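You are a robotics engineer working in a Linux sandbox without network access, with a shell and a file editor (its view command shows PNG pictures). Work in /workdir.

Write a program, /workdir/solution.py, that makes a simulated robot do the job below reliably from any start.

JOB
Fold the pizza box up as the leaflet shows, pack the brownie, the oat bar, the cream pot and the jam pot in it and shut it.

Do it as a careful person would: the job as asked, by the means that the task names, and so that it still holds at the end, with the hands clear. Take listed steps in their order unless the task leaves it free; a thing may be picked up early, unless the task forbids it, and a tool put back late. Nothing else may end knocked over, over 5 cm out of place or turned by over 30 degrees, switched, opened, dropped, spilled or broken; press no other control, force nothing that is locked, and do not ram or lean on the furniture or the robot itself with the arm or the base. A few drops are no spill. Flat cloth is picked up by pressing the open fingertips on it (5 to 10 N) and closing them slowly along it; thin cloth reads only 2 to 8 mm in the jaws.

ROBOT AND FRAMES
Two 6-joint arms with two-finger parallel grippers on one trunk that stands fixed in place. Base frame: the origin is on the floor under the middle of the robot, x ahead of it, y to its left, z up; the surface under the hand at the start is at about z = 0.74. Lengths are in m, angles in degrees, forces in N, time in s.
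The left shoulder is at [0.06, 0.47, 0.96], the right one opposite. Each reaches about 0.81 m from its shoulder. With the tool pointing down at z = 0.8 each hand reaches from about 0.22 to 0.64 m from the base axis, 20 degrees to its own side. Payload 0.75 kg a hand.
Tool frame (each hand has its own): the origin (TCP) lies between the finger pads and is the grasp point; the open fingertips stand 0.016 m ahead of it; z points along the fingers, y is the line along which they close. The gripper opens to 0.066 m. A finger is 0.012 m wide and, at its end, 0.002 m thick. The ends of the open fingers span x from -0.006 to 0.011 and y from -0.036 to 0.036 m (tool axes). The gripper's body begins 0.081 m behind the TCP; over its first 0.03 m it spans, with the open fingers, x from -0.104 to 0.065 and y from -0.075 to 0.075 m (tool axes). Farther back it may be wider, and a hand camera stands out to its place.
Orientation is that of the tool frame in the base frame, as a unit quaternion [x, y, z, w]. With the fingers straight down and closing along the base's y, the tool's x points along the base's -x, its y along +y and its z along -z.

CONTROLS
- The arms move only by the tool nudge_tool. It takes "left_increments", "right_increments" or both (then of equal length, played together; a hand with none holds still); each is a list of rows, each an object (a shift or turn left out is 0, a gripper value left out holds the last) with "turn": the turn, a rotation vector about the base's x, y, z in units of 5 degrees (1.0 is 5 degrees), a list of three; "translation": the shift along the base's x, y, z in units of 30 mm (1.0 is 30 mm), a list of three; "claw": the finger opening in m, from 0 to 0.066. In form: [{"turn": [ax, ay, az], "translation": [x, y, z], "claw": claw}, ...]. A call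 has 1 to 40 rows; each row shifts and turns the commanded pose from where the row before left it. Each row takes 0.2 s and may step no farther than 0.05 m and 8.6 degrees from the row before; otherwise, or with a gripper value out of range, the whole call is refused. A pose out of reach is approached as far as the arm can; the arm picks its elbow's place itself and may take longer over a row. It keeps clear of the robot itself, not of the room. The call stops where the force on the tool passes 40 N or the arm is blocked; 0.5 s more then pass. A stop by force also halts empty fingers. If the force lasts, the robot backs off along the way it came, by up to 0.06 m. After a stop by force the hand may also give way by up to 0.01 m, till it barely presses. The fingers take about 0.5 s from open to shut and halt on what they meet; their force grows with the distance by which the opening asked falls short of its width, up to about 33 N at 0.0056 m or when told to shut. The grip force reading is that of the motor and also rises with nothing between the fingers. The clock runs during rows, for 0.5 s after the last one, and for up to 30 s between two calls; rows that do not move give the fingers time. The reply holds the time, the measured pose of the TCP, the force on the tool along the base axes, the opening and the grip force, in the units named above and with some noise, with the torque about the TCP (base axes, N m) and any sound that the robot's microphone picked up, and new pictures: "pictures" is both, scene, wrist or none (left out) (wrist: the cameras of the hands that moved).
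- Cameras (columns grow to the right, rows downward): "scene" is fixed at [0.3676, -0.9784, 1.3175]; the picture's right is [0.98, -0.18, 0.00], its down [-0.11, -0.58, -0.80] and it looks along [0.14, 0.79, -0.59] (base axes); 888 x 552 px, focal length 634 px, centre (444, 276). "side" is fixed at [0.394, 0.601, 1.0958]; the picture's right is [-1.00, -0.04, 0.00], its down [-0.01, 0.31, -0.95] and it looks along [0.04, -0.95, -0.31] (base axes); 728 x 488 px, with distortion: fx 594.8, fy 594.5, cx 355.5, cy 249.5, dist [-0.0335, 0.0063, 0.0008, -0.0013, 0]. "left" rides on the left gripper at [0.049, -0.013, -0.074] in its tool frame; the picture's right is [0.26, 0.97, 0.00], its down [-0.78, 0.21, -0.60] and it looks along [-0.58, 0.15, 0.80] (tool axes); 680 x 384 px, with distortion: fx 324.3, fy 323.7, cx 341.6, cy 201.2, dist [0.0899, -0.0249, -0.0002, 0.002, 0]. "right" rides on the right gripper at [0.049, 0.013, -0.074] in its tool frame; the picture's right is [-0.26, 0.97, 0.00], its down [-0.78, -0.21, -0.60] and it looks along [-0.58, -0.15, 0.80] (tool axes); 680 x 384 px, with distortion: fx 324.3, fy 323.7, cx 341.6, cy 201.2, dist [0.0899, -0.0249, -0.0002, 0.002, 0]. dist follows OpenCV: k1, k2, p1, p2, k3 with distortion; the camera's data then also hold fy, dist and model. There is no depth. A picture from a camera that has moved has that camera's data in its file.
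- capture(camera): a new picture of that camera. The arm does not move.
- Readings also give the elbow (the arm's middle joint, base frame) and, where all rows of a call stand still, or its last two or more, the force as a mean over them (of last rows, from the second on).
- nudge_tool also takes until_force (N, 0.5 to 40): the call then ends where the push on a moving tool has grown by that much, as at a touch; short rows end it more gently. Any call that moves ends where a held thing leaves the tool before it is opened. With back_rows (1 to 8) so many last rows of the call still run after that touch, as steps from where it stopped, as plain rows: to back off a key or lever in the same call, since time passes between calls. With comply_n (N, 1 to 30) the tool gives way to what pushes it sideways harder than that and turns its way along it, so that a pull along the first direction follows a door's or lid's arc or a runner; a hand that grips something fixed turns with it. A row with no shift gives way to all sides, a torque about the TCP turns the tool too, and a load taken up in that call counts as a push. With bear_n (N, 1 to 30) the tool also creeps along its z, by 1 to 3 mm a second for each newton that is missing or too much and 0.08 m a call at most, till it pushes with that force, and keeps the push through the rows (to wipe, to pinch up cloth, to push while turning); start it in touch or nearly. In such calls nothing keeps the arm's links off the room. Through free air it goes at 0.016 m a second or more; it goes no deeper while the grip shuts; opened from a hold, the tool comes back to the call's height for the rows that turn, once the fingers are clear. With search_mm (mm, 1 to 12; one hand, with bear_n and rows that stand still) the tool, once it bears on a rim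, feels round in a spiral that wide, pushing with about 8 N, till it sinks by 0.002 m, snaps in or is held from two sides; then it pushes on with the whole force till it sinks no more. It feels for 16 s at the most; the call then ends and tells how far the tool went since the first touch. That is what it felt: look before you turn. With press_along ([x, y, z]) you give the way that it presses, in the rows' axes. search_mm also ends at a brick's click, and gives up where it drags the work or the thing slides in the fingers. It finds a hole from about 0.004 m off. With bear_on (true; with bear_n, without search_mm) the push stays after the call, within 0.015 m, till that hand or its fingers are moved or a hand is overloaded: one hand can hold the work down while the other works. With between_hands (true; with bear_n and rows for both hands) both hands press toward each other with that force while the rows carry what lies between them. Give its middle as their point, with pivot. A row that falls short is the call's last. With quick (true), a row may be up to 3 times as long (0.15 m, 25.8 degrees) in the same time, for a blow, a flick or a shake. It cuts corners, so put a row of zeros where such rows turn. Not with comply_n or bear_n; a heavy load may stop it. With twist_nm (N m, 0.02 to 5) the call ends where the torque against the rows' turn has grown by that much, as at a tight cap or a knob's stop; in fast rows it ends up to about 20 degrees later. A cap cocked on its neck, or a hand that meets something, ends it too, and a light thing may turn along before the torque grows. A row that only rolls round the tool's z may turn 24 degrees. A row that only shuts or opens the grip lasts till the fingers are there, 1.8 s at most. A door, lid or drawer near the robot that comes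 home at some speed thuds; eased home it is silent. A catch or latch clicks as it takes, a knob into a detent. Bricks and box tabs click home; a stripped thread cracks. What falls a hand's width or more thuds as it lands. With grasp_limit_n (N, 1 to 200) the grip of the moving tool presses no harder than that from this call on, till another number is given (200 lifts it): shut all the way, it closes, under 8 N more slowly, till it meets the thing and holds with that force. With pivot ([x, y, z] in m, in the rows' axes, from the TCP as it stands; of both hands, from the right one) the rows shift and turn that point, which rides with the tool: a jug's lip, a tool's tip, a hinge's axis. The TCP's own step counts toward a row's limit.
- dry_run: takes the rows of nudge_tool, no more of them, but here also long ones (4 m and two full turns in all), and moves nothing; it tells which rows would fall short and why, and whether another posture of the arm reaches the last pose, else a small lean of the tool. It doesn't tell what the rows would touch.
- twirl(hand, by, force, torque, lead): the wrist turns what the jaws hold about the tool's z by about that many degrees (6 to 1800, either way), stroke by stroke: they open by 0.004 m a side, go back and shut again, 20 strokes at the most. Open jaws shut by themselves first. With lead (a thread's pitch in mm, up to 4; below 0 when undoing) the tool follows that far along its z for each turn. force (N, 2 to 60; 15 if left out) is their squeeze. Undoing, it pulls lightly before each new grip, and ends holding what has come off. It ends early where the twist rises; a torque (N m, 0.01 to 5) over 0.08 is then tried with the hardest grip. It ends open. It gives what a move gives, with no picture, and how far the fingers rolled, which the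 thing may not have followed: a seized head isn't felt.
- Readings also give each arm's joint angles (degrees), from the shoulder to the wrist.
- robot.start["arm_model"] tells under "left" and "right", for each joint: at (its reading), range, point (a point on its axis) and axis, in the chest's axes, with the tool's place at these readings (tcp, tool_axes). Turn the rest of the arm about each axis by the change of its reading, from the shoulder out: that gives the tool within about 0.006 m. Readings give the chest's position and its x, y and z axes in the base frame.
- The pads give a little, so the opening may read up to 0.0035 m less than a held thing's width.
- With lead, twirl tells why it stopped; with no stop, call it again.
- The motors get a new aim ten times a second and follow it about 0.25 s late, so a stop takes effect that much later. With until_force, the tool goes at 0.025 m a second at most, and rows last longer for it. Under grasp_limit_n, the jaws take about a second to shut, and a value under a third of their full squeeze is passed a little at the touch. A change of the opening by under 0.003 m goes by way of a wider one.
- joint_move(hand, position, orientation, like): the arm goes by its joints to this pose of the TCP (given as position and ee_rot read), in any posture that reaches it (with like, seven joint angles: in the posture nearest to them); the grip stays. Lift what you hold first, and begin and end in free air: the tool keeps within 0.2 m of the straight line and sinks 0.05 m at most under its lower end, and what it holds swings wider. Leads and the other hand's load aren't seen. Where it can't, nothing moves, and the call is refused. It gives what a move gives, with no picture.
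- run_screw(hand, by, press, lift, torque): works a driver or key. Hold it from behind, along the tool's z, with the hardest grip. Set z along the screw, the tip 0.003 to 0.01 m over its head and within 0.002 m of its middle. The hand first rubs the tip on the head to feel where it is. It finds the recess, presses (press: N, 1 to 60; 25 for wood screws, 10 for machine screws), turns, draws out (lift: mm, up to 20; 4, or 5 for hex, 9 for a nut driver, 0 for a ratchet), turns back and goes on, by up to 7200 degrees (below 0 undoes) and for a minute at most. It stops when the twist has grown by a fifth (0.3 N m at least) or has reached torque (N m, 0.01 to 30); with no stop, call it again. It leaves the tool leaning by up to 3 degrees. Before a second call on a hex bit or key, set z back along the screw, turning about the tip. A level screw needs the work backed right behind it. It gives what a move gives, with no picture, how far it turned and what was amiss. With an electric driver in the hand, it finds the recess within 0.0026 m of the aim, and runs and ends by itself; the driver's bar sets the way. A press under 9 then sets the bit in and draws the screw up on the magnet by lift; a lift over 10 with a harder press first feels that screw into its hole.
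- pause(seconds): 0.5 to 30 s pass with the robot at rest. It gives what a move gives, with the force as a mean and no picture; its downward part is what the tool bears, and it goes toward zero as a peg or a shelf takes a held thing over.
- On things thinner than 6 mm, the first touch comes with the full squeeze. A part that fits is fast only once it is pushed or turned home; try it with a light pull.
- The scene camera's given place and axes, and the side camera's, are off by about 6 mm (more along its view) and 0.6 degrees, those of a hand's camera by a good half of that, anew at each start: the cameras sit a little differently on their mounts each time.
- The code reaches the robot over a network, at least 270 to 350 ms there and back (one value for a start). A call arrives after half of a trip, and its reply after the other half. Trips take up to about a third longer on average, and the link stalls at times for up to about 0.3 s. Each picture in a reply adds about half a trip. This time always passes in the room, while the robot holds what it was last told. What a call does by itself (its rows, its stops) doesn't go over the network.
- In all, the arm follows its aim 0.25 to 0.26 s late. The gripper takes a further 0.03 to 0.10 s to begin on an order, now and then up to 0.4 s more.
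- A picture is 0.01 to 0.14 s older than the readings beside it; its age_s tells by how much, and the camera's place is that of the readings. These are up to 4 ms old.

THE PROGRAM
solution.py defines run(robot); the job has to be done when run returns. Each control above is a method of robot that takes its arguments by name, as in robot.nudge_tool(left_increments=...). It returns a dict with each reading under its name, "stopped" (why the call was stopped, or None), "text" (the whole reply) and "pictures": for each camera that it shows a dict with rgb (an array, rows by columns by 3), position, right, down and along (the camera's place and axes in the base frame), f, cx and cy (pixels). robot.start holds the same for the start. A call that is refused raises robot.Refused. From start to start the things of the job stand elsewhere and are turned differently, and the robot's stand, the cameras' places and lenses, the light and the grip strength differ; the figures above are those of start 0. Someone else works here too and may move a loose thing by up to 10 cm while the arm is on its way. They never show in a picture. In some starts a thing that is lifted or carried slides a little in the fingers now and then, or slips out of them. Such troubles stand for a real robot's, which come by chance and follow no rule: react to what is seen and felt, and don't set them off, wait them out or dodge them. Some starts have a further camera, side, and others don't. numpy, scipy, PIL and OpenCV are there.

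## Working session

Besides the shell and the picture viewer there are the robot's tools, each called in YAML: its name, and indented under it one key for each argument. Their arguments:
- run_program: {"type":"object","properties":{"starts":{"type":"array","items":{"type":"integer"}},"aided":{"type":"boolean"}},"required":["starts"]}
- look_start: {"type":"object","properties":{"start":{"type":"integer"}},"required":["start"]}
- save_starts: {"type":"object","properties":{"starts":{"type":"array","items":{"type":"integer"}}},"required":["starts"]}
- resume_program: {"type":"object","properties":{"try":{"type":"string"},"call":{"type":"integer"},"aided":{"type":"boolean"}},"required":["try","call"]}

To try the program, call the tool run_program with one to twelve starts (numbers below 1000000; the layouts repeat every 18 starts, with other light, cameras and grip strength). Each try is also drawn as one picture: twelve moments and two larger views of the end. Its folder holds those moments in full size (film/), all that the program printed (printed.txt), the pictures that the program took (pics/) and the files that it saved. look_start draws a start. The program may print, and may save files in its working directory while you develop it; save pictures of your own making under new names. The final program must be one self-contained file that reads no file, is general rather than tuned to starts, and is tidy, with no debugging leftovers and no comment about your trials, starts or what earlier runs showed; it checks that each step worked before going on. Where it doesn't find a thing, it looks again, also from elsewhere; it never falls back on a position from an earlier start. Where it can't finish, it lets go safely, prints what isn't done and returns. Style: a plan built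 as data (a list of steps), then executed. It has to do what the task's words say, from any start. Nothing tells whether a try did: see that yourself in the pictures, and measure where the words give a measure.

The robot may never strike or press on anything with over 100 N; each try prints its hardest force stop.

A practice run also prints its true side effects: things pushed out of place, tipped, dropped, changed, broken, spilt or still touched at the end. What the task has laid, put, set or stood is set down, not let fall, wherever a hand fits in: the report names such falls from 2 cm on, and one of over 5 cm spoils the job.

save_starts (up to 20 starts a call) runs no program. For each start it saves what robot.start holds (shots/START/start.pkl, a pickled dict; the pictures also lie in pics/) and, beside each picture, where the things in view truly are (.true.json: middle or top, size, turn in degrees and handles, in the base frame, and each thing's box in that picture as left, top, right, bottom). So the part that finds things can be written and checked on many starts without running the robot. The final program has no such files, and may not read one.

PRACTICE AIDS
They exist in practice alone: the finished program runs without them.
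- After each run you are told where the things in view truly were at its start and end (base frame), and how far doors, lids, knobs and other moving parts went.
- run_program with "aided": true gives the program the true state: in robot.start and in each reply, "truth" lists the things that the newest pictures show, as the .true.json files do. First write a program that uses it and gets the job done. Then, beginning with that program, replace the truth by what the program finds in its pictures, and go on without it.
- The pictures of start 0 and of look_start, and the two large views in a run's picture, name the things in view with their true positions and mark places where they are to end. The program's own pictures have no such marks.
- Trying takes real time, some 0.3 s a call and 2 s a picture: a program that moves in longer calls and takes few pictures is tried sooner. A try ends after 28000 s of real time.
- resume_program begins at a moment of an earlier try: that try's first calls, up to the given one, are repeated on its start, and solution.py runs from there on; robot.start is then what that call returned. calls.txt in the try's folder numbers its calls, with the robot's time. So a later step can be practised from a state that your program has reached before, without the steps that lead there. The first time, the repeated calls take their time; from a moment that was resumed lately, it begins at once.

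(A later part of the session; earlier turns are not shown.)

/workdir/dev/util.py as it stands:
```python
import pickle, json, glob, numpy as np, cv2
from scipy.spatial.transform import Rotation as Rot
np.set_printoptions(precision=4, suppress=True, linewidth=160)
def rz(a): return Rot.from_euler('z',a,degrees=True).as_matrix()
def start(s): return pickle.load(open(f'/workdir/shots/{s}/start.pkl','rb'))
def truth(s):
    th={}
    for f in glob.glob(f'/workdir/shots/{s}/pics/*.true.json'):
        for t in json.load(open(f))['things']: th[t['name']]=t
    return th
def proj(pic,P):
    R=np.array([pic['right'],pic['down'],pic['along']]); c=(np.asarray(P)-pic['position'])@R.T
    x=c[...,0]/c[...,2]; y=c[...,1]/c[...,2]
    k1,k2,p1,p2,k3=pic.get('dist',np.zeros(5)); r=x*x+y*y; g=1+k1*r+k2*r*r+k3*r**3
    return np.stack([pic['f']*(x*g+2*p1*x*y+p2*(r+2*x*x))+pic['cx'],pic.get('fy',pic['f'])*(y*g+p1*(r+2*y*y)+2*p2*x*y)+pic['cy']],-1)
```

```bash
cd /workdir/dev; python - <<'E'
import pickle,glob
log=pickle.load(open(glob.glob('/workdir/runs/035*/log.pkl')[0],'rb'))
for e in log:
    t={x['name'][10:]:x['now'] for x in e[1].get('truth',[]) if 'now' in x}
    if e[1].get('pictures') and 'back wall' in t: print(e[3],e[0],list(e[1]['pictures']),{k:t[k] for k in t if 'back w' in k or 'lid' in k})
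E
python v.py 35 2 680 283:r 297:r 302:s 303:r && echo ok; ls /workdir/runs/035*/film
```

```text
283 WT bite 22 ['right'] {'back wall': -0.1}
295 curl ['right'] {'back wall': 0.1}
296 curl ['right'] {'back wall': 2.4}
297 curl ['right'] {'back wall': 6.6}
ok
00_607s.png
01_608s.png
02_608s.png
03_629s.png
04_629s.png
05_630s.png
06_630s.png
07_661s.png
08_661s.png
09_663s.png
10_663s.png
11_663s.png
```

```bash
cd /workdir/dev; ls -la . src; wc -l src/*.py *.py; cat src/m0_geom.py src/m1_card.py
```

```text
.:
total 14256
drwxr-xr-x 3 agent agent    4096 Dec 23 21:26 .
drwxr-xr-x 8 agent agent    4096 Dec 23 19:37 ..
-rw-r--r-- 1 agent agent 1632167 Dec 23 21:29 a.png
-rw-r--r-- 1 agent agent 2856729 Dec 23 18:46 all0.png
-rw-r--r-- 1 agent agent 2798315 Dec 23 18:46 all1.png
-rw-r--r-- 1 agent agent    1193 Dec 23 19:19 an14.py
-rw-r--r-- 1 agent agent    1191 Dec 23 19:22 an14b.py
-rw-r--r-- 1 agent agent     694 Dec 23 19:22 an14c.py
-rw-r--r-- 1 agent agent     693 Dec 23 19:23 an14d.py
-rw-r--r-- 1 agent agent    2502 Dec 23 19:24 an14e.py
-rw-r--r-- 1 agent agent  507433 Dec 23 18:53 b.png
-rw-r--r-- 1 agent agent     677 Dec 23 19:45 cal.py
-rw-r--r-- 1 agent agent     127 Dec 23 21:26 e.py
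-rw-r--r-- 1 agent agent    1087 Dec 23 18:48 e1.py
-rw-r--r-- 1 agent agent  395318 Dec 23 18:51 f00.png
-rw-r--r-- 1 agent agent  383909 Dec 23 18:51 f04.png
-rw-r--r-- 1 agent agent  392664 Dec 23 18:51 f05.png
-rw-r--r-- 1 agent agent  381739 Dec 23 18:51 f06.png
-rw-r--r-- 1 agent agent  395858 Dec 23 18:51 f07.png
-rw-r--r-- 1 agent agent  387614 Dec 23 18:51 f08.png
-rw-r--r-- 1 agent agent  377391 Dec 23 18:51 f09.png
-rw-r--r-- 1 agent agent  405729 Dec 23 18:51 f10.png
-rw-r--r-- 1 agent agent  405888 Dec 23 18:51 f11.png
-rw-r--r-- 1 agent agent  382711 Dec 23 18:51 f12.png
-rw-r--r-- 1 agent agent  405959 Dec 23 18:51 f13.png
-rw-r--r-- 1 agent agent  393146 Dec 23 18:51 f14.png
-rw-r--r-- 1 agent agent  371816 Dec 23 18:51 f15.png
-rw-r--r-- 1 agent agent  366343 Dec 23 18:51 f16.png
-rw-r--r-- 1 agent agent    3877 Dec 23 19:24 fit0.py
-rw-r--r-- 1 agent agent    1259 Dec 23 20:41 g1.py
-rw-r--r-- 1 agent agent    1141 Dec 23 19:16 kin.py
-rw-r--r-- 1 agent agent    8768 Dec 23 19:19 lag0.npy
-rw-r--r-- 1 agent agent    8768 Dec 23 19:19 lag13.npy
-rw-r--r-- 1 agent agent    8768 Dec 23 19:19 lag7.npy
-rw-r--r-- 1 agent agent    2359 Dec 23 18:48 lib0.py
-rw-r--r-- 1 agent agent    5489 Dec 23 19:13 lib1.py
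-rw-r--r-- 1 agent agent  370174 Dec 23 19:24 meas0.pkl
-rw-r--r-- 1 agent agent  365060 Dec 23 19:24 meas13.pkl
-rw-r--r-- 1 agent agent  362254 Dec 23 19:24 meas7.pkl
-rw-r--r-- 1 agent agent     113 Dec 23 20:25 mk.sh
-rw-r--r-- 1 agent agent     760 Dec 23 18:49 mont.py
-rw-r--r-- 1 agent agent    4415 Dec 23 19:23 pnp0.pkl
drwxr-xr-x 2 agent agent    4096 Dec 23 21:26 src
-rw-r--r-- 1 agent agent     343 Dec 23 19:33 t1.py
-rw-r--r-- 1 agent agent    1840 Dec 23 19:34 t2.py
-rw-r--r-- 1 agent agent     760 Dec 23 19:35 t3.py
-rw-r--r-- 1 agent agent    1479 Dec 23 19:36 t4.py
-rw-r--r-- 1 agent agent     805 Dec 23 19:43 t5.py
-rw-r--r-- 1 agent agent   10862 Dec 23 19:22 tau0.npz
-rw-r--r-- 1 agent agent   10862 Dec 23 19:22 tau13.npz
-rw-r--r-- 1 agent agent   10862 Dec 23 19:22 tau7.npz
-rw-r--r-- 1 agent agent    1268 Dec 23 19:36 tv.py
-rw-r--r-- 1 agent agent     840 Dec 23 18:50 util.py
-rw-r--r-- 1 agent agent    1253 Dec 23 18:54 v.py
-rw-r--r-- 1 agent agent    5586 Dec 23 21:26 x.py
-rw-r--r-- 1 agent agent    8213 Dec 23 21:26 x_old.py

src:
total 52
drwxr-xr-x 2 agent agent  4096 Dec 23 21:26 .
drwxr-xr-x 3 agent agent  4096 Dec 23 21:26 ..
-rw-r--r-- 1 agent agent  3252 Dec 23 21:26 dev.py
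-rw-r--r-- 1 agent agent  3688 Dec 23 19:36 m0_geom.py
-rw-r--r-- 1 agent agent  5140 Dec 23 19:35 m1_card.py
-rw-r--r-- 1 agent agent 16088 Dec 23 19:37 m2_sight.py
-rw-r--r-- 1 agent agent  6476 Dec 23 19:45 m3_arm.py
-rw-r--r-- 1 agent agent  2138 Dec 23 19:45 m4_fold.py
   50 src/dev.py
  107 src/m0_geom.py
  105 src/m1_card.py
  285 src/m2_sight.py
  135 src/m3_arm.py
   48 src/m4_fold.py
   22 an14.py
   22 an14b.py
   12 an14c.py
   15 an14d.py
   40 an14e.py
    9 cal.py
    5 e.py
   14 e1.py
   60 fit0.py
   18 g1.py
   21 kin.py
   41 lib0.py
   87 lib1.py
   13 mont.py
    5 t1.py
   29 t2.py
   16 t3.py
   28 t4.py
   11 t5.py
   23 tv.py
   15 util.py
   19 v.py
   73 x.py
  103 x_old.py
 1431 total
"""Fold a pizza box blank, pack four snacks in it and shut it.

Lengths are in mm and angles in degrees. The box frame lies on the table under the middle of
the box's floor: x toward its right side, y toward its lid, z up.
"""
import cv2
import numpy as np
from scipy.ndimage import map_coordinates
from scipy.spatial.transform import Rotation

X, Y, Z = np.eye(3)
TIP = np.array([3.2, 0, 16])
OPEN = 66.0


class Trouble(Exception):
    """A step could not be finished."""


def vec(*values):
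    return np.array(values, float)


def unit(v):
    return v / np.linalg.norm(v, axis=-1, keepdims=True)


def turn(axis, angle):
    return cv2.Rodrigues(np.radians(angle) * np.asarray(axis, float))[0]


def rotvec(R):
    return Rotation.from_matrix(R).as_rotvec(degrees=True)


def wrap(angle):
    return (angle + 180) % 360 - 180


class Pose:
    """A rigid placement; pose @ pose chains two, pose(points) carries points."""

    def __init__(self, p=(0, 0, 0), R=np.eye(3)):
        self.p, self.R = np.array(p, float), R

    def __matmul__(self, other):
        return Pose(self(other.p), self.R @ other.R)

    def __call__(self, points):
        return np.asarray(points, float) @ self.R.T + self.p

    def __add__(self, shift):
        return Pose(self.p + shift, self.R)

    def inv(self):
        return Pose(-self.p @ self.R, self.R.T)

    def toward(self, other, share):
        return Pose(self.p + share * (other.p - self.p), turn(rotvec(other.R @ self.R.T), share) @ self.R)


def swing(point, axis, angle):
    """The turn about a line."""
    R = turn(axis, angle)
    return Pose(point - R @ point, R)


class Chain:
    """An arm's six joints, from the shoulder to the middle between the fingertips."""
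    JOINTS = [0, 1, 3, 4, 5, 6]

    def __init__(self, model, chest):
        self.zero = np.array(model['at'])[self.JOINTS]
        self.range = np.array(model['range'])[self.JOINTS]
        self.points = chest(1000 * np.array(model['point'])[self.JOINTS])
        self.axes = unit(np.array(model['axis'])[self.JOINTS]) @ chest.R.T
        tool = Pose(1000 * np.array(model['tcp']), Rotation.from_matrix(np.array(model['tool_axes']).T).as_matrix())
        self.tool = chest @ tool @ Pose(TIP)

    def forward(self, q):
        """The fingertips' pose and each joint's axis and point."""
        R, p, axes, points = np.eye(3), np.zeros(3), np.empty((6, 3)), np.empty((6, 3))
        for i in range(6):
            axes[i], points[i] = R @ self.axes[i], R @ self.points[i] + p
            R = R @ turn(self.axes[i], q[i] - self.zero[i])
            p = points[i] - R @ self.points[i]
        return Pose(p, R) @ self.tool, axes, points

    def inverse(self, pose, q):
        """The joint angles near q for a pose, and how far they miss it."""
        for _ in range(40):
            now, axes, points = self.forward(q)
            miss = np.r_[pose.p - now.p, 200 * np.radians(rotvec(pose.R @ now.R.T))]
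            if np.linalg.norm(miss) < 0.02:
                break
            J = np.vstack([np.cross(axes, now.p - points).T, 200 * axes.T])
            step = np.degrees(J.T @ np.linalg.solve(J @ J.T + 10 * np.eye(6), miss))
            q = np.clip(q + step * min(1, 20 / np.abs(step).max()), *self.range.T)
        return q, np.linalg.norm(miss)

    def weight(self, q):
        """Roughly the torque that the arm's own weight puts on each joint, in N m."""
        pose, axes, points = self.forward(q)
        masses = [(0.9, pose(vec(15, 0, -136)), 6), (0.7, (points[2] + points[4]) / 2, 3), (1.2, (points[1] + points[2]) / 2, 2)]
        return sum(-0.00981 * kg * np.cross(axes, at - points)[:, 2] * (np.arange(6) < n) for kg, at, n in masses)


CARD = 3.0


class Panel:
    """A convex piece of the blank, as it lies flat, with the crease that joins it to its parent."""

    def __init__(self, parent, crease, out, outline):
        self.parent, self.out = parent, vec(*out, 0)
        self.crease, self.axis = vec(*crease, CARD / 2), np.cross(self.out, Z)
        self.outline = np.array(outline, float)
        along = np.roll(self.outline, -1, 0) - self.outline
        normals = unit(along[:, ::-1] * [1, -1])
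        self.normals = normals * np.sign((self.outline[0] - self.outline.mean(0)) @ normals[0])
        self.planes = np.vstack([Z, -Z, np.c_[self.normals, np.zeros(len(normals))]])
        self.limits = np.r_[CARD, 0, (self.normals * self.outline).sum(1)]

    def covers(self, points):
        return (points[:, :2] @ self.normals.T <= self.limits[2:]).all(1)


def strip(y0, half0, y1, half1, x=0):
    return [(x - half0, y0), (x + half0, y0), (x + half1, y1), (x - half1, y1)]


def blank():
    panels = {
        'floor': Panel(None, (0, 0), (0, 1), strip(-91.5, 86.5, 91.5, 86.5)),
        'front wall': Panel('floor', (0, -91.5), (0, -1), strip(-91.5, 88, -134.6, 88)),
        'wall top': Panel('front wall', (0, -134.6), (0, -1), strip(-134.6, 83.5, -141.6, 83.5)),
        'inner wall': Panel('wall top', (0, -141.6), (0, -1), strip(-141.6, 83.5, -182.3, 81.2)),
        'back wall': Panel('floor', (0, 91.5), (0, 1), strip(91.5, 87, 135.2, 87)),
        'lid': Panel('back wall', (0, 135.2), (0, 1), strip(135.2, 82.7, 308, 82.7)),
        'lid flap': Panel('lid', (0, 308.6), (0, 1), strip(308, 77.3, 342, 66))}
    for side, s in (('right', 1), ('left', -1)):
        for name, parent, crease, out, outline in [
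                ('side', 'floor', (86.5, 0), (1, 0), [(86.5, -88), (129.8, -88), (129.8, 88), (86.5, 88)]),
                ('front ear', side + ' side', (0, -88), (0, -1), [(90, -88), (90, -143.8), (118, -143.8), (128, -123), (128, -88)]),
                ('back ear', side + ' side', (0, 88), (0, 1), [(90, 88), (90, 138.2), (118, 138.2), (128, 118), (128, 88)]),
                ('lid wing', 'lid', (81.5, 0), (1, 0), [(82.7, 139.5), (94.5, 144.4), (106.8, 159), (117.3, 178.6), (117.3, 287), (82.7, 301.2)]),
                ('tab', 'inner wall', (0, -182), (0, -1), strip(-182.3, 16.5, -185.2, 15, 48))]:
            panels[f'{side} {name}'] = Panel(parent, np.multiply(crease, [s, 1]), np.multiply(out, [s, 1]), np.multiply(outline, [s, 1]))
    return panels


PANELS = blank()
NAMES = list(PANELS)
SLOTS = [Panel(None, (0, 0), (0, 1), strip(-86.8, 18, -82.4, 18, x)) for x in (-47.8, 47.8)]


def folded(angles):
    """Each panel's pose in the box frame."""
    poses = {'floor': Pose()}
    for name, panel in list(PANELS.items())[1:]:
        poses[name] = poses[panel.parent] @ swing(panel.crease, panel.axis, angles[name])
    return poses


def hangs_on(name, ancestor):
    return name is not None and (name == ancestor or hangs_on(PANELS[name].parent, ancestor))


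def rim_points(panel, spacing):
    points, normals = [], []
    for a, b, normal in zip(panel.outline, np.roll(panel.outline, -1, 0), panel.normals):
        length = np.linalg.norm(b - a)
        if length > 8:
            for share in np.linspace(2.5 / length, 1 - 2.5 / length, max(2, round(length / spacing))):
                points.append([*(a + share * (b - a)), CARD])
                normals.append([*normal, 0])
    return np.reshape(points, (-1, 3)), np.reshape(normals, (-1, 3))


def cut_edges():
    """Points on the cut edges of both faces, in the flat blank: panel, place, direction, and whether in a slot."""
    parts = []
    for name, panel in [*PANELS.items(), *(('floor', slot) for slot in SLOTS)]:
        points, normals = rim_points(panel, 5)
        slot = panel in SLOTS
        free = slot | ~np.any([other.covers(points + 0.5 * normals) for other in PANELS.values()], 0)
        for face in (points, points - CARD * Z)[:1 if slot else 2]:
            parts.append((np.full(free.sum(), NAMES.index(name)), face[free], np.cross(Z, normals[free]), np.full(free.sum(), slot)))
    return [np.concatenate(column) for column in zip(*parts)]


EDGE_PANEL, EDGE_POINT, EDGE_ALONG, EDGE_IN_SLOT = cut_edges()
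OWNERS = np.array([[hangs_on(name, ancestor) for ancestor in NAMES] for name in NAMES])


def cast(poses, origin, rays):
    """For rays in the box frame: whether they first meet a white face, and how far away."""
    depth, white = np.full(len(rays), np.inf), np.zeros(len(rays), bool)
    for name, panel in PANELS.items():
        start, ways = poses[name].inv()(origin), rays @ poses[name].R
        rate = ways @ panel.planes.T + 1e-12
        reach = (panel.limits - panel.planes @ start) / rate
        entries = np.where(rate < 0, reach, -np.inf)
        enter = entries.max(1)
        hit = (enter > 0) & (enter < np.where(rate > 0, reach, np.inf).min(1)) & (enter < depth)
        face = entries[hit].argmax(1) < 2
        if name == 'floor':
            face &= ~np.any([slot.covers(start + enter[hit, None] * ways[hit]) for slot in SLOTS], 0)
        depth[hit], white[hit] = enter[hit], face
    return white, depth
```

```bash
cd /workdir/dev; cat src/m2_sight.py src/m3_arm.py
```

```text
class Picture:
    """A camera's picture, with the lens and the place that the robot reports for it."""

    def __init__(self, camera, data, joints=None):
        self.camera, self.rgb, self.joints = camera, np.asarray(data['rgb']), joints
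        self.focal = vec(data['f'], data.get('fy', data['f']))
        self.centre = vec(data['cx'], data['cy'])
        self.dist = np.array(data.get('dist', np.zeros(5)), float)
        axes = Rotation.from_matrix(np.array([data['right'], data['down'], data['along']]).T).as_matrix()
        self.reported = Pose(1000 * np.array(data['position']), axes)
        self.size = vec(*self.rgb.shape[1::-1])
        self.blue = cv2.GaussianBlur(self.rgb[:, :, 2].astype(np.float32), (0, 0), 0.7)
        self.bright = np.percentile(self.blue, 97)
        self.clear = np.ones(self.blue.shape, np.uint8)
        self.gaps = None

    def project(self, points):
        """Pixels of points given in the camera's axes."""
        xy = np.clip(points[..., :2] / np.maximum(points[..., 2:], 1), -1.5, 1.5)
        k1, k2, p1, p2, k3 = self.dist
        r = (xy * xy).sum(-1, keepdims=True)
        skew = 2 * xy * (xy @ [p2, p1])[..., None] + r * [p2, p1]
        return (xy * (1 + r * (k1 + r * (k2 + r * k3))) + skew) * self.focal + self.centre

    def rays(self, pixels):
        xy = (pixels - self.centre) / self.focal
        for _ in range(5):
            rays = np.concatenate([xy, np.ones_like(xy[..., :1])], -1)
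            xy = xy + (pixels - self.project(rays * 10)) / self.focal
        return unit(np.concatenate([xy, np.ones_like(xy[..., :1])], -1))

    def shows(self, pixels):
        inside = ((pixels > 5) & (pixels < self.size - 6)).all(-1)
        u, v = np.moveaxis(np.clip(pixels, 0, self.size - 1).astype(int), -1, 0)
        return inside & (self.clear[v, u] > 0)

    def gap(self, pixels, normals, most):
        """How far each pixel is from a white-to-dark edge that faces the way of its normal, as a share of most."""
        if self.gaps is None:
            level = np.log(self.blue + 0.08 * self.bright)
            gx, gy = (cv2.Sobel(level, cv2.CV_32F, *d) / 8 for d in ((1, 0), (0, 1)))
            ridge = cv2.Canny((gx * 2000).astype(np.int16), (gy * 2000).astype(np.int16), 130, 200, L2gradient=True) > 0
            ridge &= (cv2.dilate(self.blue, np.ones((5, 5))) > 0.42 * self.bright) & (self.clear > 0)
            facing = np.degrees(np.arctan2(-gy, -gx))
            self.gaps = np.array([cv2.distanceTransform(np.uint8(~(ridge & (np.abs(wrap(facing - 22.5 * k)) < 28))), cv2.DIST_L2, 3) for k in range(16)])
        k = np.round(np.degrees(np.arctan2(normals[..., 1], normals[..., 0])) / 22.5).astype(int) % 16
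        u, v = np.moveaxis(np.clip(pixels + 0.5, 0, self.size - 1).astype(int), -1, 0)
        return np.where(self.shows(pixels), np.minimum(self.gaps[k, v, u] / most, 1), 0.7)

    def edges(self, pixels, normals, reach):
        """The offset along each normal to a white-to-dark edge; whether there is one; whether the spot is lit."""
        steps = np.arange(-reach - 2, reach + 2.1, 0.5)
        line = pixels[:, None] + steps[None, :, None] * normals[:, None]
        value = map_coordinates(self.blue, [line[..., 1], line[..., 0]], order=1, mode='nearest')
        before, after = value[:, :-8], value[:, 8:]
        slope = value[:, 3:-5] - value[:, 5:-3]
        good = (np.minimum(after, value[:, 6:-2]) < 0.72 * before) & (before > 0.35 * self.bright)
        k = (slope * good * (1 - 0.3 * np.abs(steps[4:-4]) / reach)).argmax(1)
        rows = np.arange(len(k))
        found = good[rows, k] & (k > 0) & (k < slope.shape[1] - 1)
        k = np.clip(k, 1, slope.shape[1] - 2)
        a, b, c = (slope[rows, k + i] for i in (-1, 0, 1))
        offset = steps[k + 4] + 0.5 * np.clip(0.5 * (a - c) / np.minimum(a - 2 * b + c, -1e-6), -1, 1)
        return offset, found, value.max(1) > 0.35 * self.bright


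def finger_edges():
    """Points on the outline of the open fingertips as a hand's camera sees them, in the fingertips' frame."""
    points, dark, along = [], [], []
    for s in (1, -1):
        high, low = vec(4.8, 32.7 * s, 0), vec(-4.8, 32.7 * s, 0)
        for a, b, inward in [(high, low, -Z), (low, low + vec(-4, s, -12), X), (high + vec(0.3, 1.2 * s, 0), high + vec(2.4, 7.5 * s, -12), -X)]:
            for share in np.linspace(0.2, 0.8, 6):
                points.append(a + share * (b - a))
                along.append(unit(b - a))
                dark.append(inward)
    return np.array(points), np.array(along), np.array(dark)


FINGER_POINT, FINGER_ALONG, FINGER_DARK = finger_edges()
FINGER_HULL = np.array([(6.8, 31, 2), (-6.5, 31, 2), (6.8, 36, 2), (18, 35, -62), (-28, 35, -62), (14, 74, -62), (-28, 74, -62)])


class Sight:
    """What the pictures tell, as one Kalman filter: the box's place and fold angles, and the errors of the
    arms' readings and of the cameras' mounts. Each picture's card edges are matched with a model of the blank."""

    def __init__(self, chains):
        self.chains, self.index, spread = chains, {}, []
        parts = [('box', [150, 150, 2, 30]), ('folds', [0.01] * len(NAMES)), ('scene', [8] * 3 + [0.7] * 3), ('shake', [0.3] * 3 + [0.08] * 3)]
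        for hand in chains:
            parts += [(hand, [3, 3, 5, 0.3, 0.3, 0.3]), (hand + ' foot', [4, 4, 4]),
                      (hand + ' joints', [0.8, 1, 1, 2, 2, 3.5]), (hand + ' sag', [0.001, 0.05, 0.05, 0.3, 0.3, 0.001])]
        for name, sigmas in parts:
            self.index[name] = np.arange(len(spread), len(spread) + len(sigmas))
            spread += sigmas
        self.x, self.P = np.zeros(len(spread)), np.diag(np.square(spread))
        self.x[self.index['box']] = 430, -220, 740, 180
        for hand in chains:
            self.x[self.index[hand + ' sag']] = 0, 0.08, 0, -0.25, -0.35, 0

    def __getitem__(self, name):
        return self.x[self.index[name]]

    def fold_index(self, name):
        return self.index['folds'][NAMES.index(name)]

    @property
    def box(self):
        return Pose(self['box'][:3], turn(Z, self['box'][3]))

    @property
    def angles(self):
        return dict(zip(NAMES, self['folds']))

    def bend(self, hand, q):
        """How far the true joint angles lie from their readings."""
        return self[hand + ' joints'] + self[hand + ' sag'] * self.chains[hand].weight(q)

    def hand(self, hand, q):
        """Where the fingertips truly are at these joint readings."""
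        return self.chains[hand].forward(q + self.bend(hand, q))[0] + self[hand + ' foot']

    def doubt(self, shift=0.0, spin=0.0, folds=None):
        """Allow for the box having moved, and for creases having changed by about so much: {panel: (angle, spread)}."""
        i = self.index['box']
        self.P[i, i] += np.square([shift, shift, 0, spin])
        for name, (angle, spread) in (folds or {}).items():
            i = self.fold_index(name)
            self.P[i, :] = self.P[:, i] = 0
            self.x[i], self.P[i, i] = angle, spread ** 2

    def mount(self, picture):
        """A hand camera's pose in the fingertips' frame."""
        given = self.chains[picture.camera].forward(picture.joints)[0].inv() @ picture.reported
        return given @ Pose(self[picture.camera][:3], turn(self[picture.camera][3:], 1))

    def eye(self, picture):
        if picture.joints is None:
            pose = picture.reported @ Pose(self['scene'][:3], turn(self['scene'][3:], 1))
        else:
            pose = self.hand(picture.camera, picture.joints) @ self.mount(picture)
        return pose @ Pose(self['shake'][:3], turn(self['shake'][3:], 1))

    def mask_fingers(self, picture):
        if picture.joints is not None:
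            for s in (1, -1):
                pixels = picture.project(self.mount(picture).inv()(FINGER_HULL * [1, s, 1]))
                cv2.fillConvexPoly(picture.clear, cv2.convexHull(pixels.astype(np.int32)), 0)

    def outline(self, picture, among=None):
        """The model's white-to-dark edges in a picture: their numbers, places in the box frame, pixels and normals."""
        poses, eye = folded(self.angles), self.box.inv() @ self.eye(picture)
        n = np.arange(len(EDGE_PANEL)) if among is None else np.flatnonzero(among[EDGE_PANEL])
        R, p = (np.array([getattr(poses[name], part) for name in NAMES])[EDGE_PANEL[n]] for part in 'Rp')
        points = np.einsum('nij,nj->ni', R, EDGE_POINT[n]) + p
        local = eye.inv()(points)
        pixels = picture.project(local)
        run = picture.project(eye.inv()(points + np.einsum('nij,nj->ni', R, EDGE_ALONG[n]))) - pixels
        keep = picture.shows(pixels) & (local[:, 2] > 20) & (np.linalg.norm(run, axis=1) > 0.25 * picture.focal[0] / local[:, 2])
        n, points, pixels, normals = n[keep], points[keep], pixels[keep], unit(run[keep])[:, ::-1] * [1, -1]
        probes = pixels[:, None] + vec(-1.7, -0.5, 0.5, 1.7)[:, None] * normals[:, None]
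        white, depth = (a.reshape(-1, 4) for a in cast(poses, eye.p, picture.rays(probes.reshape(-1, 2)) @ eye.R.T))
        own = np.abs(depth[:, 1:3].min(1) - np.linalg.norm(points - eye.p, axis=1)) < 5
        keep = own & (white[:, 0] == white[:, 1]) & (white[:, 1] != white[:, 2]) & (white[:, 2] == white[:, 3])
        return n[keep], points[keep], pixels[keep], (normals * np.where(white[:, :1], 1, -1))[keep]

    def slopes(self, picture, n, points):
        """How the pixels of these model points move with each entry of the state."""
        box, eye, poses = self.box, self.eye(picture), folded(self.angles)
        world, degree = box(points), np.radians(1)
        moves = np.zeros((len(points), len(self.x), 3))
        i = self.index['box']
        moves[:, i[:3]] = np.eye(3)
        moves[:, i[3]] = degree * np.cross(Z, world - box.p)
        for k, name in enumerate(NAMES[1:], 1):
            hinge = box @ poses[name]
            moves[:, self.fold_index(name)] = degree * OWNERS[EDGE_PANEL[n], k, None] * np.cross(hinge.R @ PANELS[name].axis, world - hinge(PANELS[name].crease))
        if picture.joints is not None:
            hand = picture.camera
            _, axes, joints = self.chains[hand].forward(picture.joints + self.bend(hand, picture.joints))
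            moves[:, self.index[hand + ' foot']] = -np.eye(3)
            moves[:, self.index[hand + ' joints']] = -degree * np.cross(axes, world[:, None] - joints)
            moves[:, self.index[hand + ' sag']] = moves[:, self.index[hand + ' joints']] * self.chains[hand].weight(picture.joints)[:, None]
        return self.lens_slopes(picture, eye.inv()(world), moves @ eye.R, (picture.camera, 'shake'))

    def lens_slopes(self, picture, local, moves, mounts):
        for name in mounts:
            moves[:, self.index[name][:3]] = -np.eye(3)
            moves[:, self.index[name][3:]] = -np.radians(1) * np.cross(np.eye(3), local[:, None])
        lens = np.stack([picture.project(local + 0.5 * d) - picture.project(local - 0.5 * d) for d in np.eye(3)], 1)
        return moves @ lens

    def correct(self, prior, slopes, offsets, weights):
        """One step of the iterated update; returns the covariance that goes with it."""
        info = np.linalg.inv(self.P) + slopes.T @ (weights[:, None] * slopes)
        self.x = prior + np.linalg.solve(info, slopes.T @ (weights * (offsets + slopes @ (self.x - prior))))
        return np.linalg.inv(info)

    def see_fingers(self, picture):
        """Place a hand's camera on its hand by where it shows the open fingertips."""
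        prior = self.x.copy()
        for reach in (20, 12, 6, 3, 2):
            back = self.mount(picture).inv()
            pixels = picture.project(back(FINGER_POINT))
            normals = unit(picture.project(back(FINGER_POINT + FINGER_ALONG)) - pixels)[:, ::-1] * [1, -1]
            normals *= np.sign(((picture.project(back(FINGER_POINT + FINGER_DARK)) - pixels) * normals).sum(1))[:, None]
            offsets, found, _ = picture.edges(pixels, normals, reach)
            slopes = self.lens_slopes(picture, back(FINGER_POINT), np.zeros((len(pixels), len(self.x), 3)), (picture.camera,))
            after = self.correct(prior, np.einsum('ndk,nk->nd', slopes, normals), offsets, 0.3 * found / (1 + (3 * offsets / reach) ** 2))
        if found.mean() < 0.75 or np.median(np.abs(offsets)) > 0.8:
            self.x = prior
            return False
        self.P = after
        return True

    def search(self, picture, prior):
        """Move the state to where the model's edges lie best on the picture's, within what is in doubt."""
        n, points, pixels, normals = self.outline(picture)
        if len(n) < 12:
            return
        some = np.linspace(0, len(n) - 1, min(len(n), 160)).astype(int)
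        pixels, normals, root = pixels[some], normals[some], np.linalg.cholesky(self.P)
        slopes = np.einsum('ndk,de->nke', self.slopes(picture, n[some], points[some]), root)
        _, strength, modes = np.linalg.svd(slopes.reshape(-1, len(root)), full_matrices=False)
        strength /= np.sqrt(len(some))
        modes = modes[strength > 1]
        if not len(modes):
            return
        slopes, random = slopes @ modes.T, np.random.default_rng(len(n))
        here = modes @ np.linalg.solve(root, self.x - prior)
        best = np.zeros((1, len(modes)))
        for spread in np.geomspace(1.3 * strength[0], 1, 7):
            trials = best[random.integers(len(best), size=900)] + random.normal(size=(900, len(modes))) * np.minimum(1, spread / strength[:len(modes)])
            trials = np.vstack([best, trials])
            cost = picture.gap(pixels + np.einsum('nke,te->tnk', slopes, trials), normals, 3 + 0.6 * spread).mean(1)
            best = trials[np.argsort(cost + 0.004 * ((trials + here) ** 2).sum(1))[:20]]
        self.x = self.x + root @ modes.T @ best[0]

    def update(self, picture, least=0.55):
        """Take in a picture. False, with nothing changed, if the model does not fit it."""
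        i = self.index['shake']
        self.P[i, :] = self.P[:, i] = 0
        self.x[i], self.P[i, i] = 0, np.square([0.3] * 3 + [0.08] * 3)
        prior = self.x.copy()
        self.mask_fingers(picture)
        self.search(picture, prior)
        for reach in (8, 5, 3, 2.5, 2.5):
            n, points, pixels, normals = self.outline(picture)
            if len(n) < 12:
                self.x = prior
                return False
            offsets, found, lit = picture.edges(pixels, normals, reach)
            slopes = np.einsum('ndk,nk->nd', self.slopes(picture, n, points), normals)
            after = self.correct(prior, slopes, offsets, 0.2 * found / (1 + (3 * offsets / reach) ** 2))
        near = found & (np.abs(offsets) < 1.5)
        self.match = near.sum() / max(lit.sum(), 1), near.sum()
        if self.match[0] < least or near.sum() < 12:
            self.x = prior
            return False
        self.P = after
        return True

    def find_box(self, picture, span, spin):
        """Look for the box, folded as it is, anywhere within span and spin of where it was thought to be."""
        _, points, pixels, normals = self.outline(picture)
        some = np.linspace(0, len(points) - 1, 100).astype(int)
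        back, origin, places = self.eye(picture).inv(), self['box'], []
        shifts = np.mgrid[-span:span + 1:10, -span:span + 1:10, 0:1].reshape(3, -1).T + origin[:3]
        for change in np.arange(-spin, spin + 1, 3):
            trial = picture.project(back(shifts[:, None] + points[some] @ turn(Z, origin[3] + change).T))
            cost = picture.gap(trial, normals[some] @ turn(Z, change)[:2, :2], 12).mean(1)
            places.append((cost.min(), *shifts[cost.argmin()], origin[3] + change))
        x, P, i = self.x, self.P, self.index['box'][[0, 1, 3]]
        for _, *place in sorted(places)[:4]:
            self.x, self.P = x.copy(), P.copy()
            self.x[self.index['box']] = place
            self.P[i, :] = self.P[:, i] = 0
            self.P[i, i] = np.square([12, 12, 3])
            if self.update(picture):
                return True
        self.x, self.P = x, P
        return False


FRICTION = vec(0.15, 0.75, 0.4, 0.1, 0.15, 0.15)
STIFFNESS = vec(2.2, 4.4, 4, 1.35, 2.5, 0.18)


def down(azimuth):
    """Fingers straight down, with the camera's side toward this azimuth."""
    return turn(Z, azimuth) @ np.diag([1.0, -1, -1])


class Arm:
    """Moves one hand's fingertips to true poses in the base frame, allowing for the joints' errors, friction and give."""

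    def __init__(self, job, name):
        self.job, self.name, self.chain = job, name, job.sight.chains[name]
        self.slack = np.zeros(6)
        self.claw = 1000 * self.reading('gripper_width')
        self.anchor()

    def reading(self, name):
        return np.array(self.job.reply[f'{self.name}_{name}'])

    @property
    def q(self):
        tool = Pose(1000 * self.reading('position'), Rotation.from_quat(self.reading('ee_rot')).as_matrix())
        return self.chain.inverse(tool @ Pose(TIP), self.reading('joint angles')[Chain.JOINTS])[0]

    @property
    def pose(self):
        return self.job.sight.hand(self.name, self.q)

    @property
    def width(self):
        return 1000 * float(self.reading('gripper_width'))

    def anchor(self):
        """Reckon the next move from where the hand has come to rest."""
        self.q_goal, self.goal, self.load = self.q, self.pose, np.zeros(6)
        self.aim = self.chain.forward(self.q_goal + FRICTION * self.slack)[0]

    def solve(self, pose, q=None):
        """The joint readings at which the fingertips have this pose, and how far they miss it."""
        sight, miss = self.job.sight, 0
        if q is None:
            way = pose.p - 200 * pose.R[:, 2] - self.chain.points[0]
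            q = vec(np.degrees(np.arctan2(way[1], way[0])), 25, 80, 0, 70, 0)
            q[5] = rotvec(self.chain.forward(q)[0].R.T @ pose.R)[2]
        for _ in range(2):
            bend = sight.bend(self.name, q)
            q, miss = self.chain.inverse(pose + -sight[self.name + ' foot'], q + bend)
            q = q - bend
        return q, miss

    def rows_to(self, q, claw):
        """The rows that take the command on to these joint readings."""
        self.slack = np.clip(self.slack + (q - self.q_goal) / 0.12, -1, 1)
        pose, axes, points = self.chain.forward(q)
        give = (np.cross(axes, pose.p - points) @ self.load[:3] + axes @ self.load[3:]) / 1000 / STIFFNESS
        aim = self.chain.forward(q + FRICTION * self.slack + give)[0]
        shift, spin = aim(-TIP) - self.aim(-TIP), rotvec(aim.R @ self.aim.R.T)
        count = int(max(np.linalg.norm(shift) / 49, np.linalg.norm(spin) / 8.5)) + 1
        self.q_goal, self.aim = q, aim
        row = {'translation': (shift / count / 30).tolist(), 'turn': (spin / count / 5).tolist(), 'claw': float(np.clip(claw, 0, OPEN)) / 1000}
        return [row] * count

    def send(self, rows, free, **options):
        for first in range(0, len(rows), 40):
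            reply = self.job.call('nudge_tool', **{self.name + '_increments': rows[first:first + 40]}, **options)
            if reply['stopped']:
                self.slack = np.zeros(6)
                break
        if free or reply['stopped']:
            self.anchor()
        return reply

    def move(self, *path, claw=None, step=30, spin=7, free=True, push=None, wait=0, **options):
        """Go straight from pose to pose; claw may list one opening for each. push is the force and the torque
        (N mm, about the fingertips) to put on what the fingers touch; in touch it lasts till another is given."""
        rows, stops, start = [], [], self.load
        end = push if push is not None else np.zeros(6) if free else start
        for pose, self.claw in zip(path, np.broadcast_to(self.claw if claw is None else claw, len(path))):
            count = int(max(np.linalg.norm(pose.p - self.goal.p) / step, np.linalg.norm(rotvec(pose.R @ self.goal.R.T)) / spin)) + 1
            stops += [(self.goal.toward(pose, i / count), self.claw) for i in range(1, count + 1)]
            self.goal = pose
        stops += stops[-1:] * wait
        for i, (pose, opening) in enumerate(stops, 1):
            q, miss = self.solve(pose, self.q_goal)
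            if miss > 6:
                raise Trouble(f'the {self.name} hand cannot reach {pose.p.round()}')
            self.load = start + (end - start) * min(1, i / min(3, len(stops)))
            rows += self.rows_to(q, opening)
        return self.send(rows, free, **options)

    def travel(self, pose, claw=None, height=850):
        """Go to a pose by the joints, through free air, with the fingertips at that height or higher on the way."""
        self.claw = self.claw if claw is None else claw
        q, miss = self.solve(pose)
        if miss > 2:
            raise Trouble(f'the {self.name} hand cannot reach {pose.p.round()}')
        stops = [self.solve(self.goal + max(0, height - self.goal.p[2]) * Z, self.q_goal)[0], self.solve(pose + max(0, height - pose.p[2]) * Z, q)[0], q]
        rows, self.goal, self.load = [], pose, np.zeros(6)
        for stop in stops:
            start = self.q_goal
            count = int(np.max(np.abs(stop - start) / [5, 5, 5, 7, 7, 7.5]) + 0.9)
            for i in range(1, count + 1):
                rows += self.rows_to(start + (stop - start) * i / count, self.claw)
        return self.send(rows or self.rows_to(q, self.claw), True)

    def settle(self, pose, within=1.2, tries=3, **options):
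        """Correct what the soft joints have left of a move."""
        for _ in range(tries):
            now = self.pose
            if np.linalg.norm(now.p - pose.p) < within and np.linalg.norm(rotvec(now.R @ pose.R.T)) < 0.6 * within:
                break
            self.move(pose, wait=1, **options)


class Cell:
    """The robot, its arms and what it has seen."""

    def __init__(self, robot):
        self.robot, self.reply = robot, robot.start
        chest = Pose(1000 * np.array(self.reply['chest position']), np.array(self.reply['chest axes']).T)
        self.sight = Sight({hand: Chain(self.reply['arm_model'][hand], chest) for hand in ('right', 'left')})
        self.right, self.left = Arm(self, 'right'), Arm(self, 'left')

    def call(self, control, **arguments):
        reply = getattr(self.robot, control)(**arguments)
        self.reply = {**self.reply, **reply}
        return reply

    def picture(self, camera):
        data = self.call('capture', camera=camera)['pictures'][camera]
        return Picture(camera, data, None if camera == 'scene' else getattr(self, camera).q)
```

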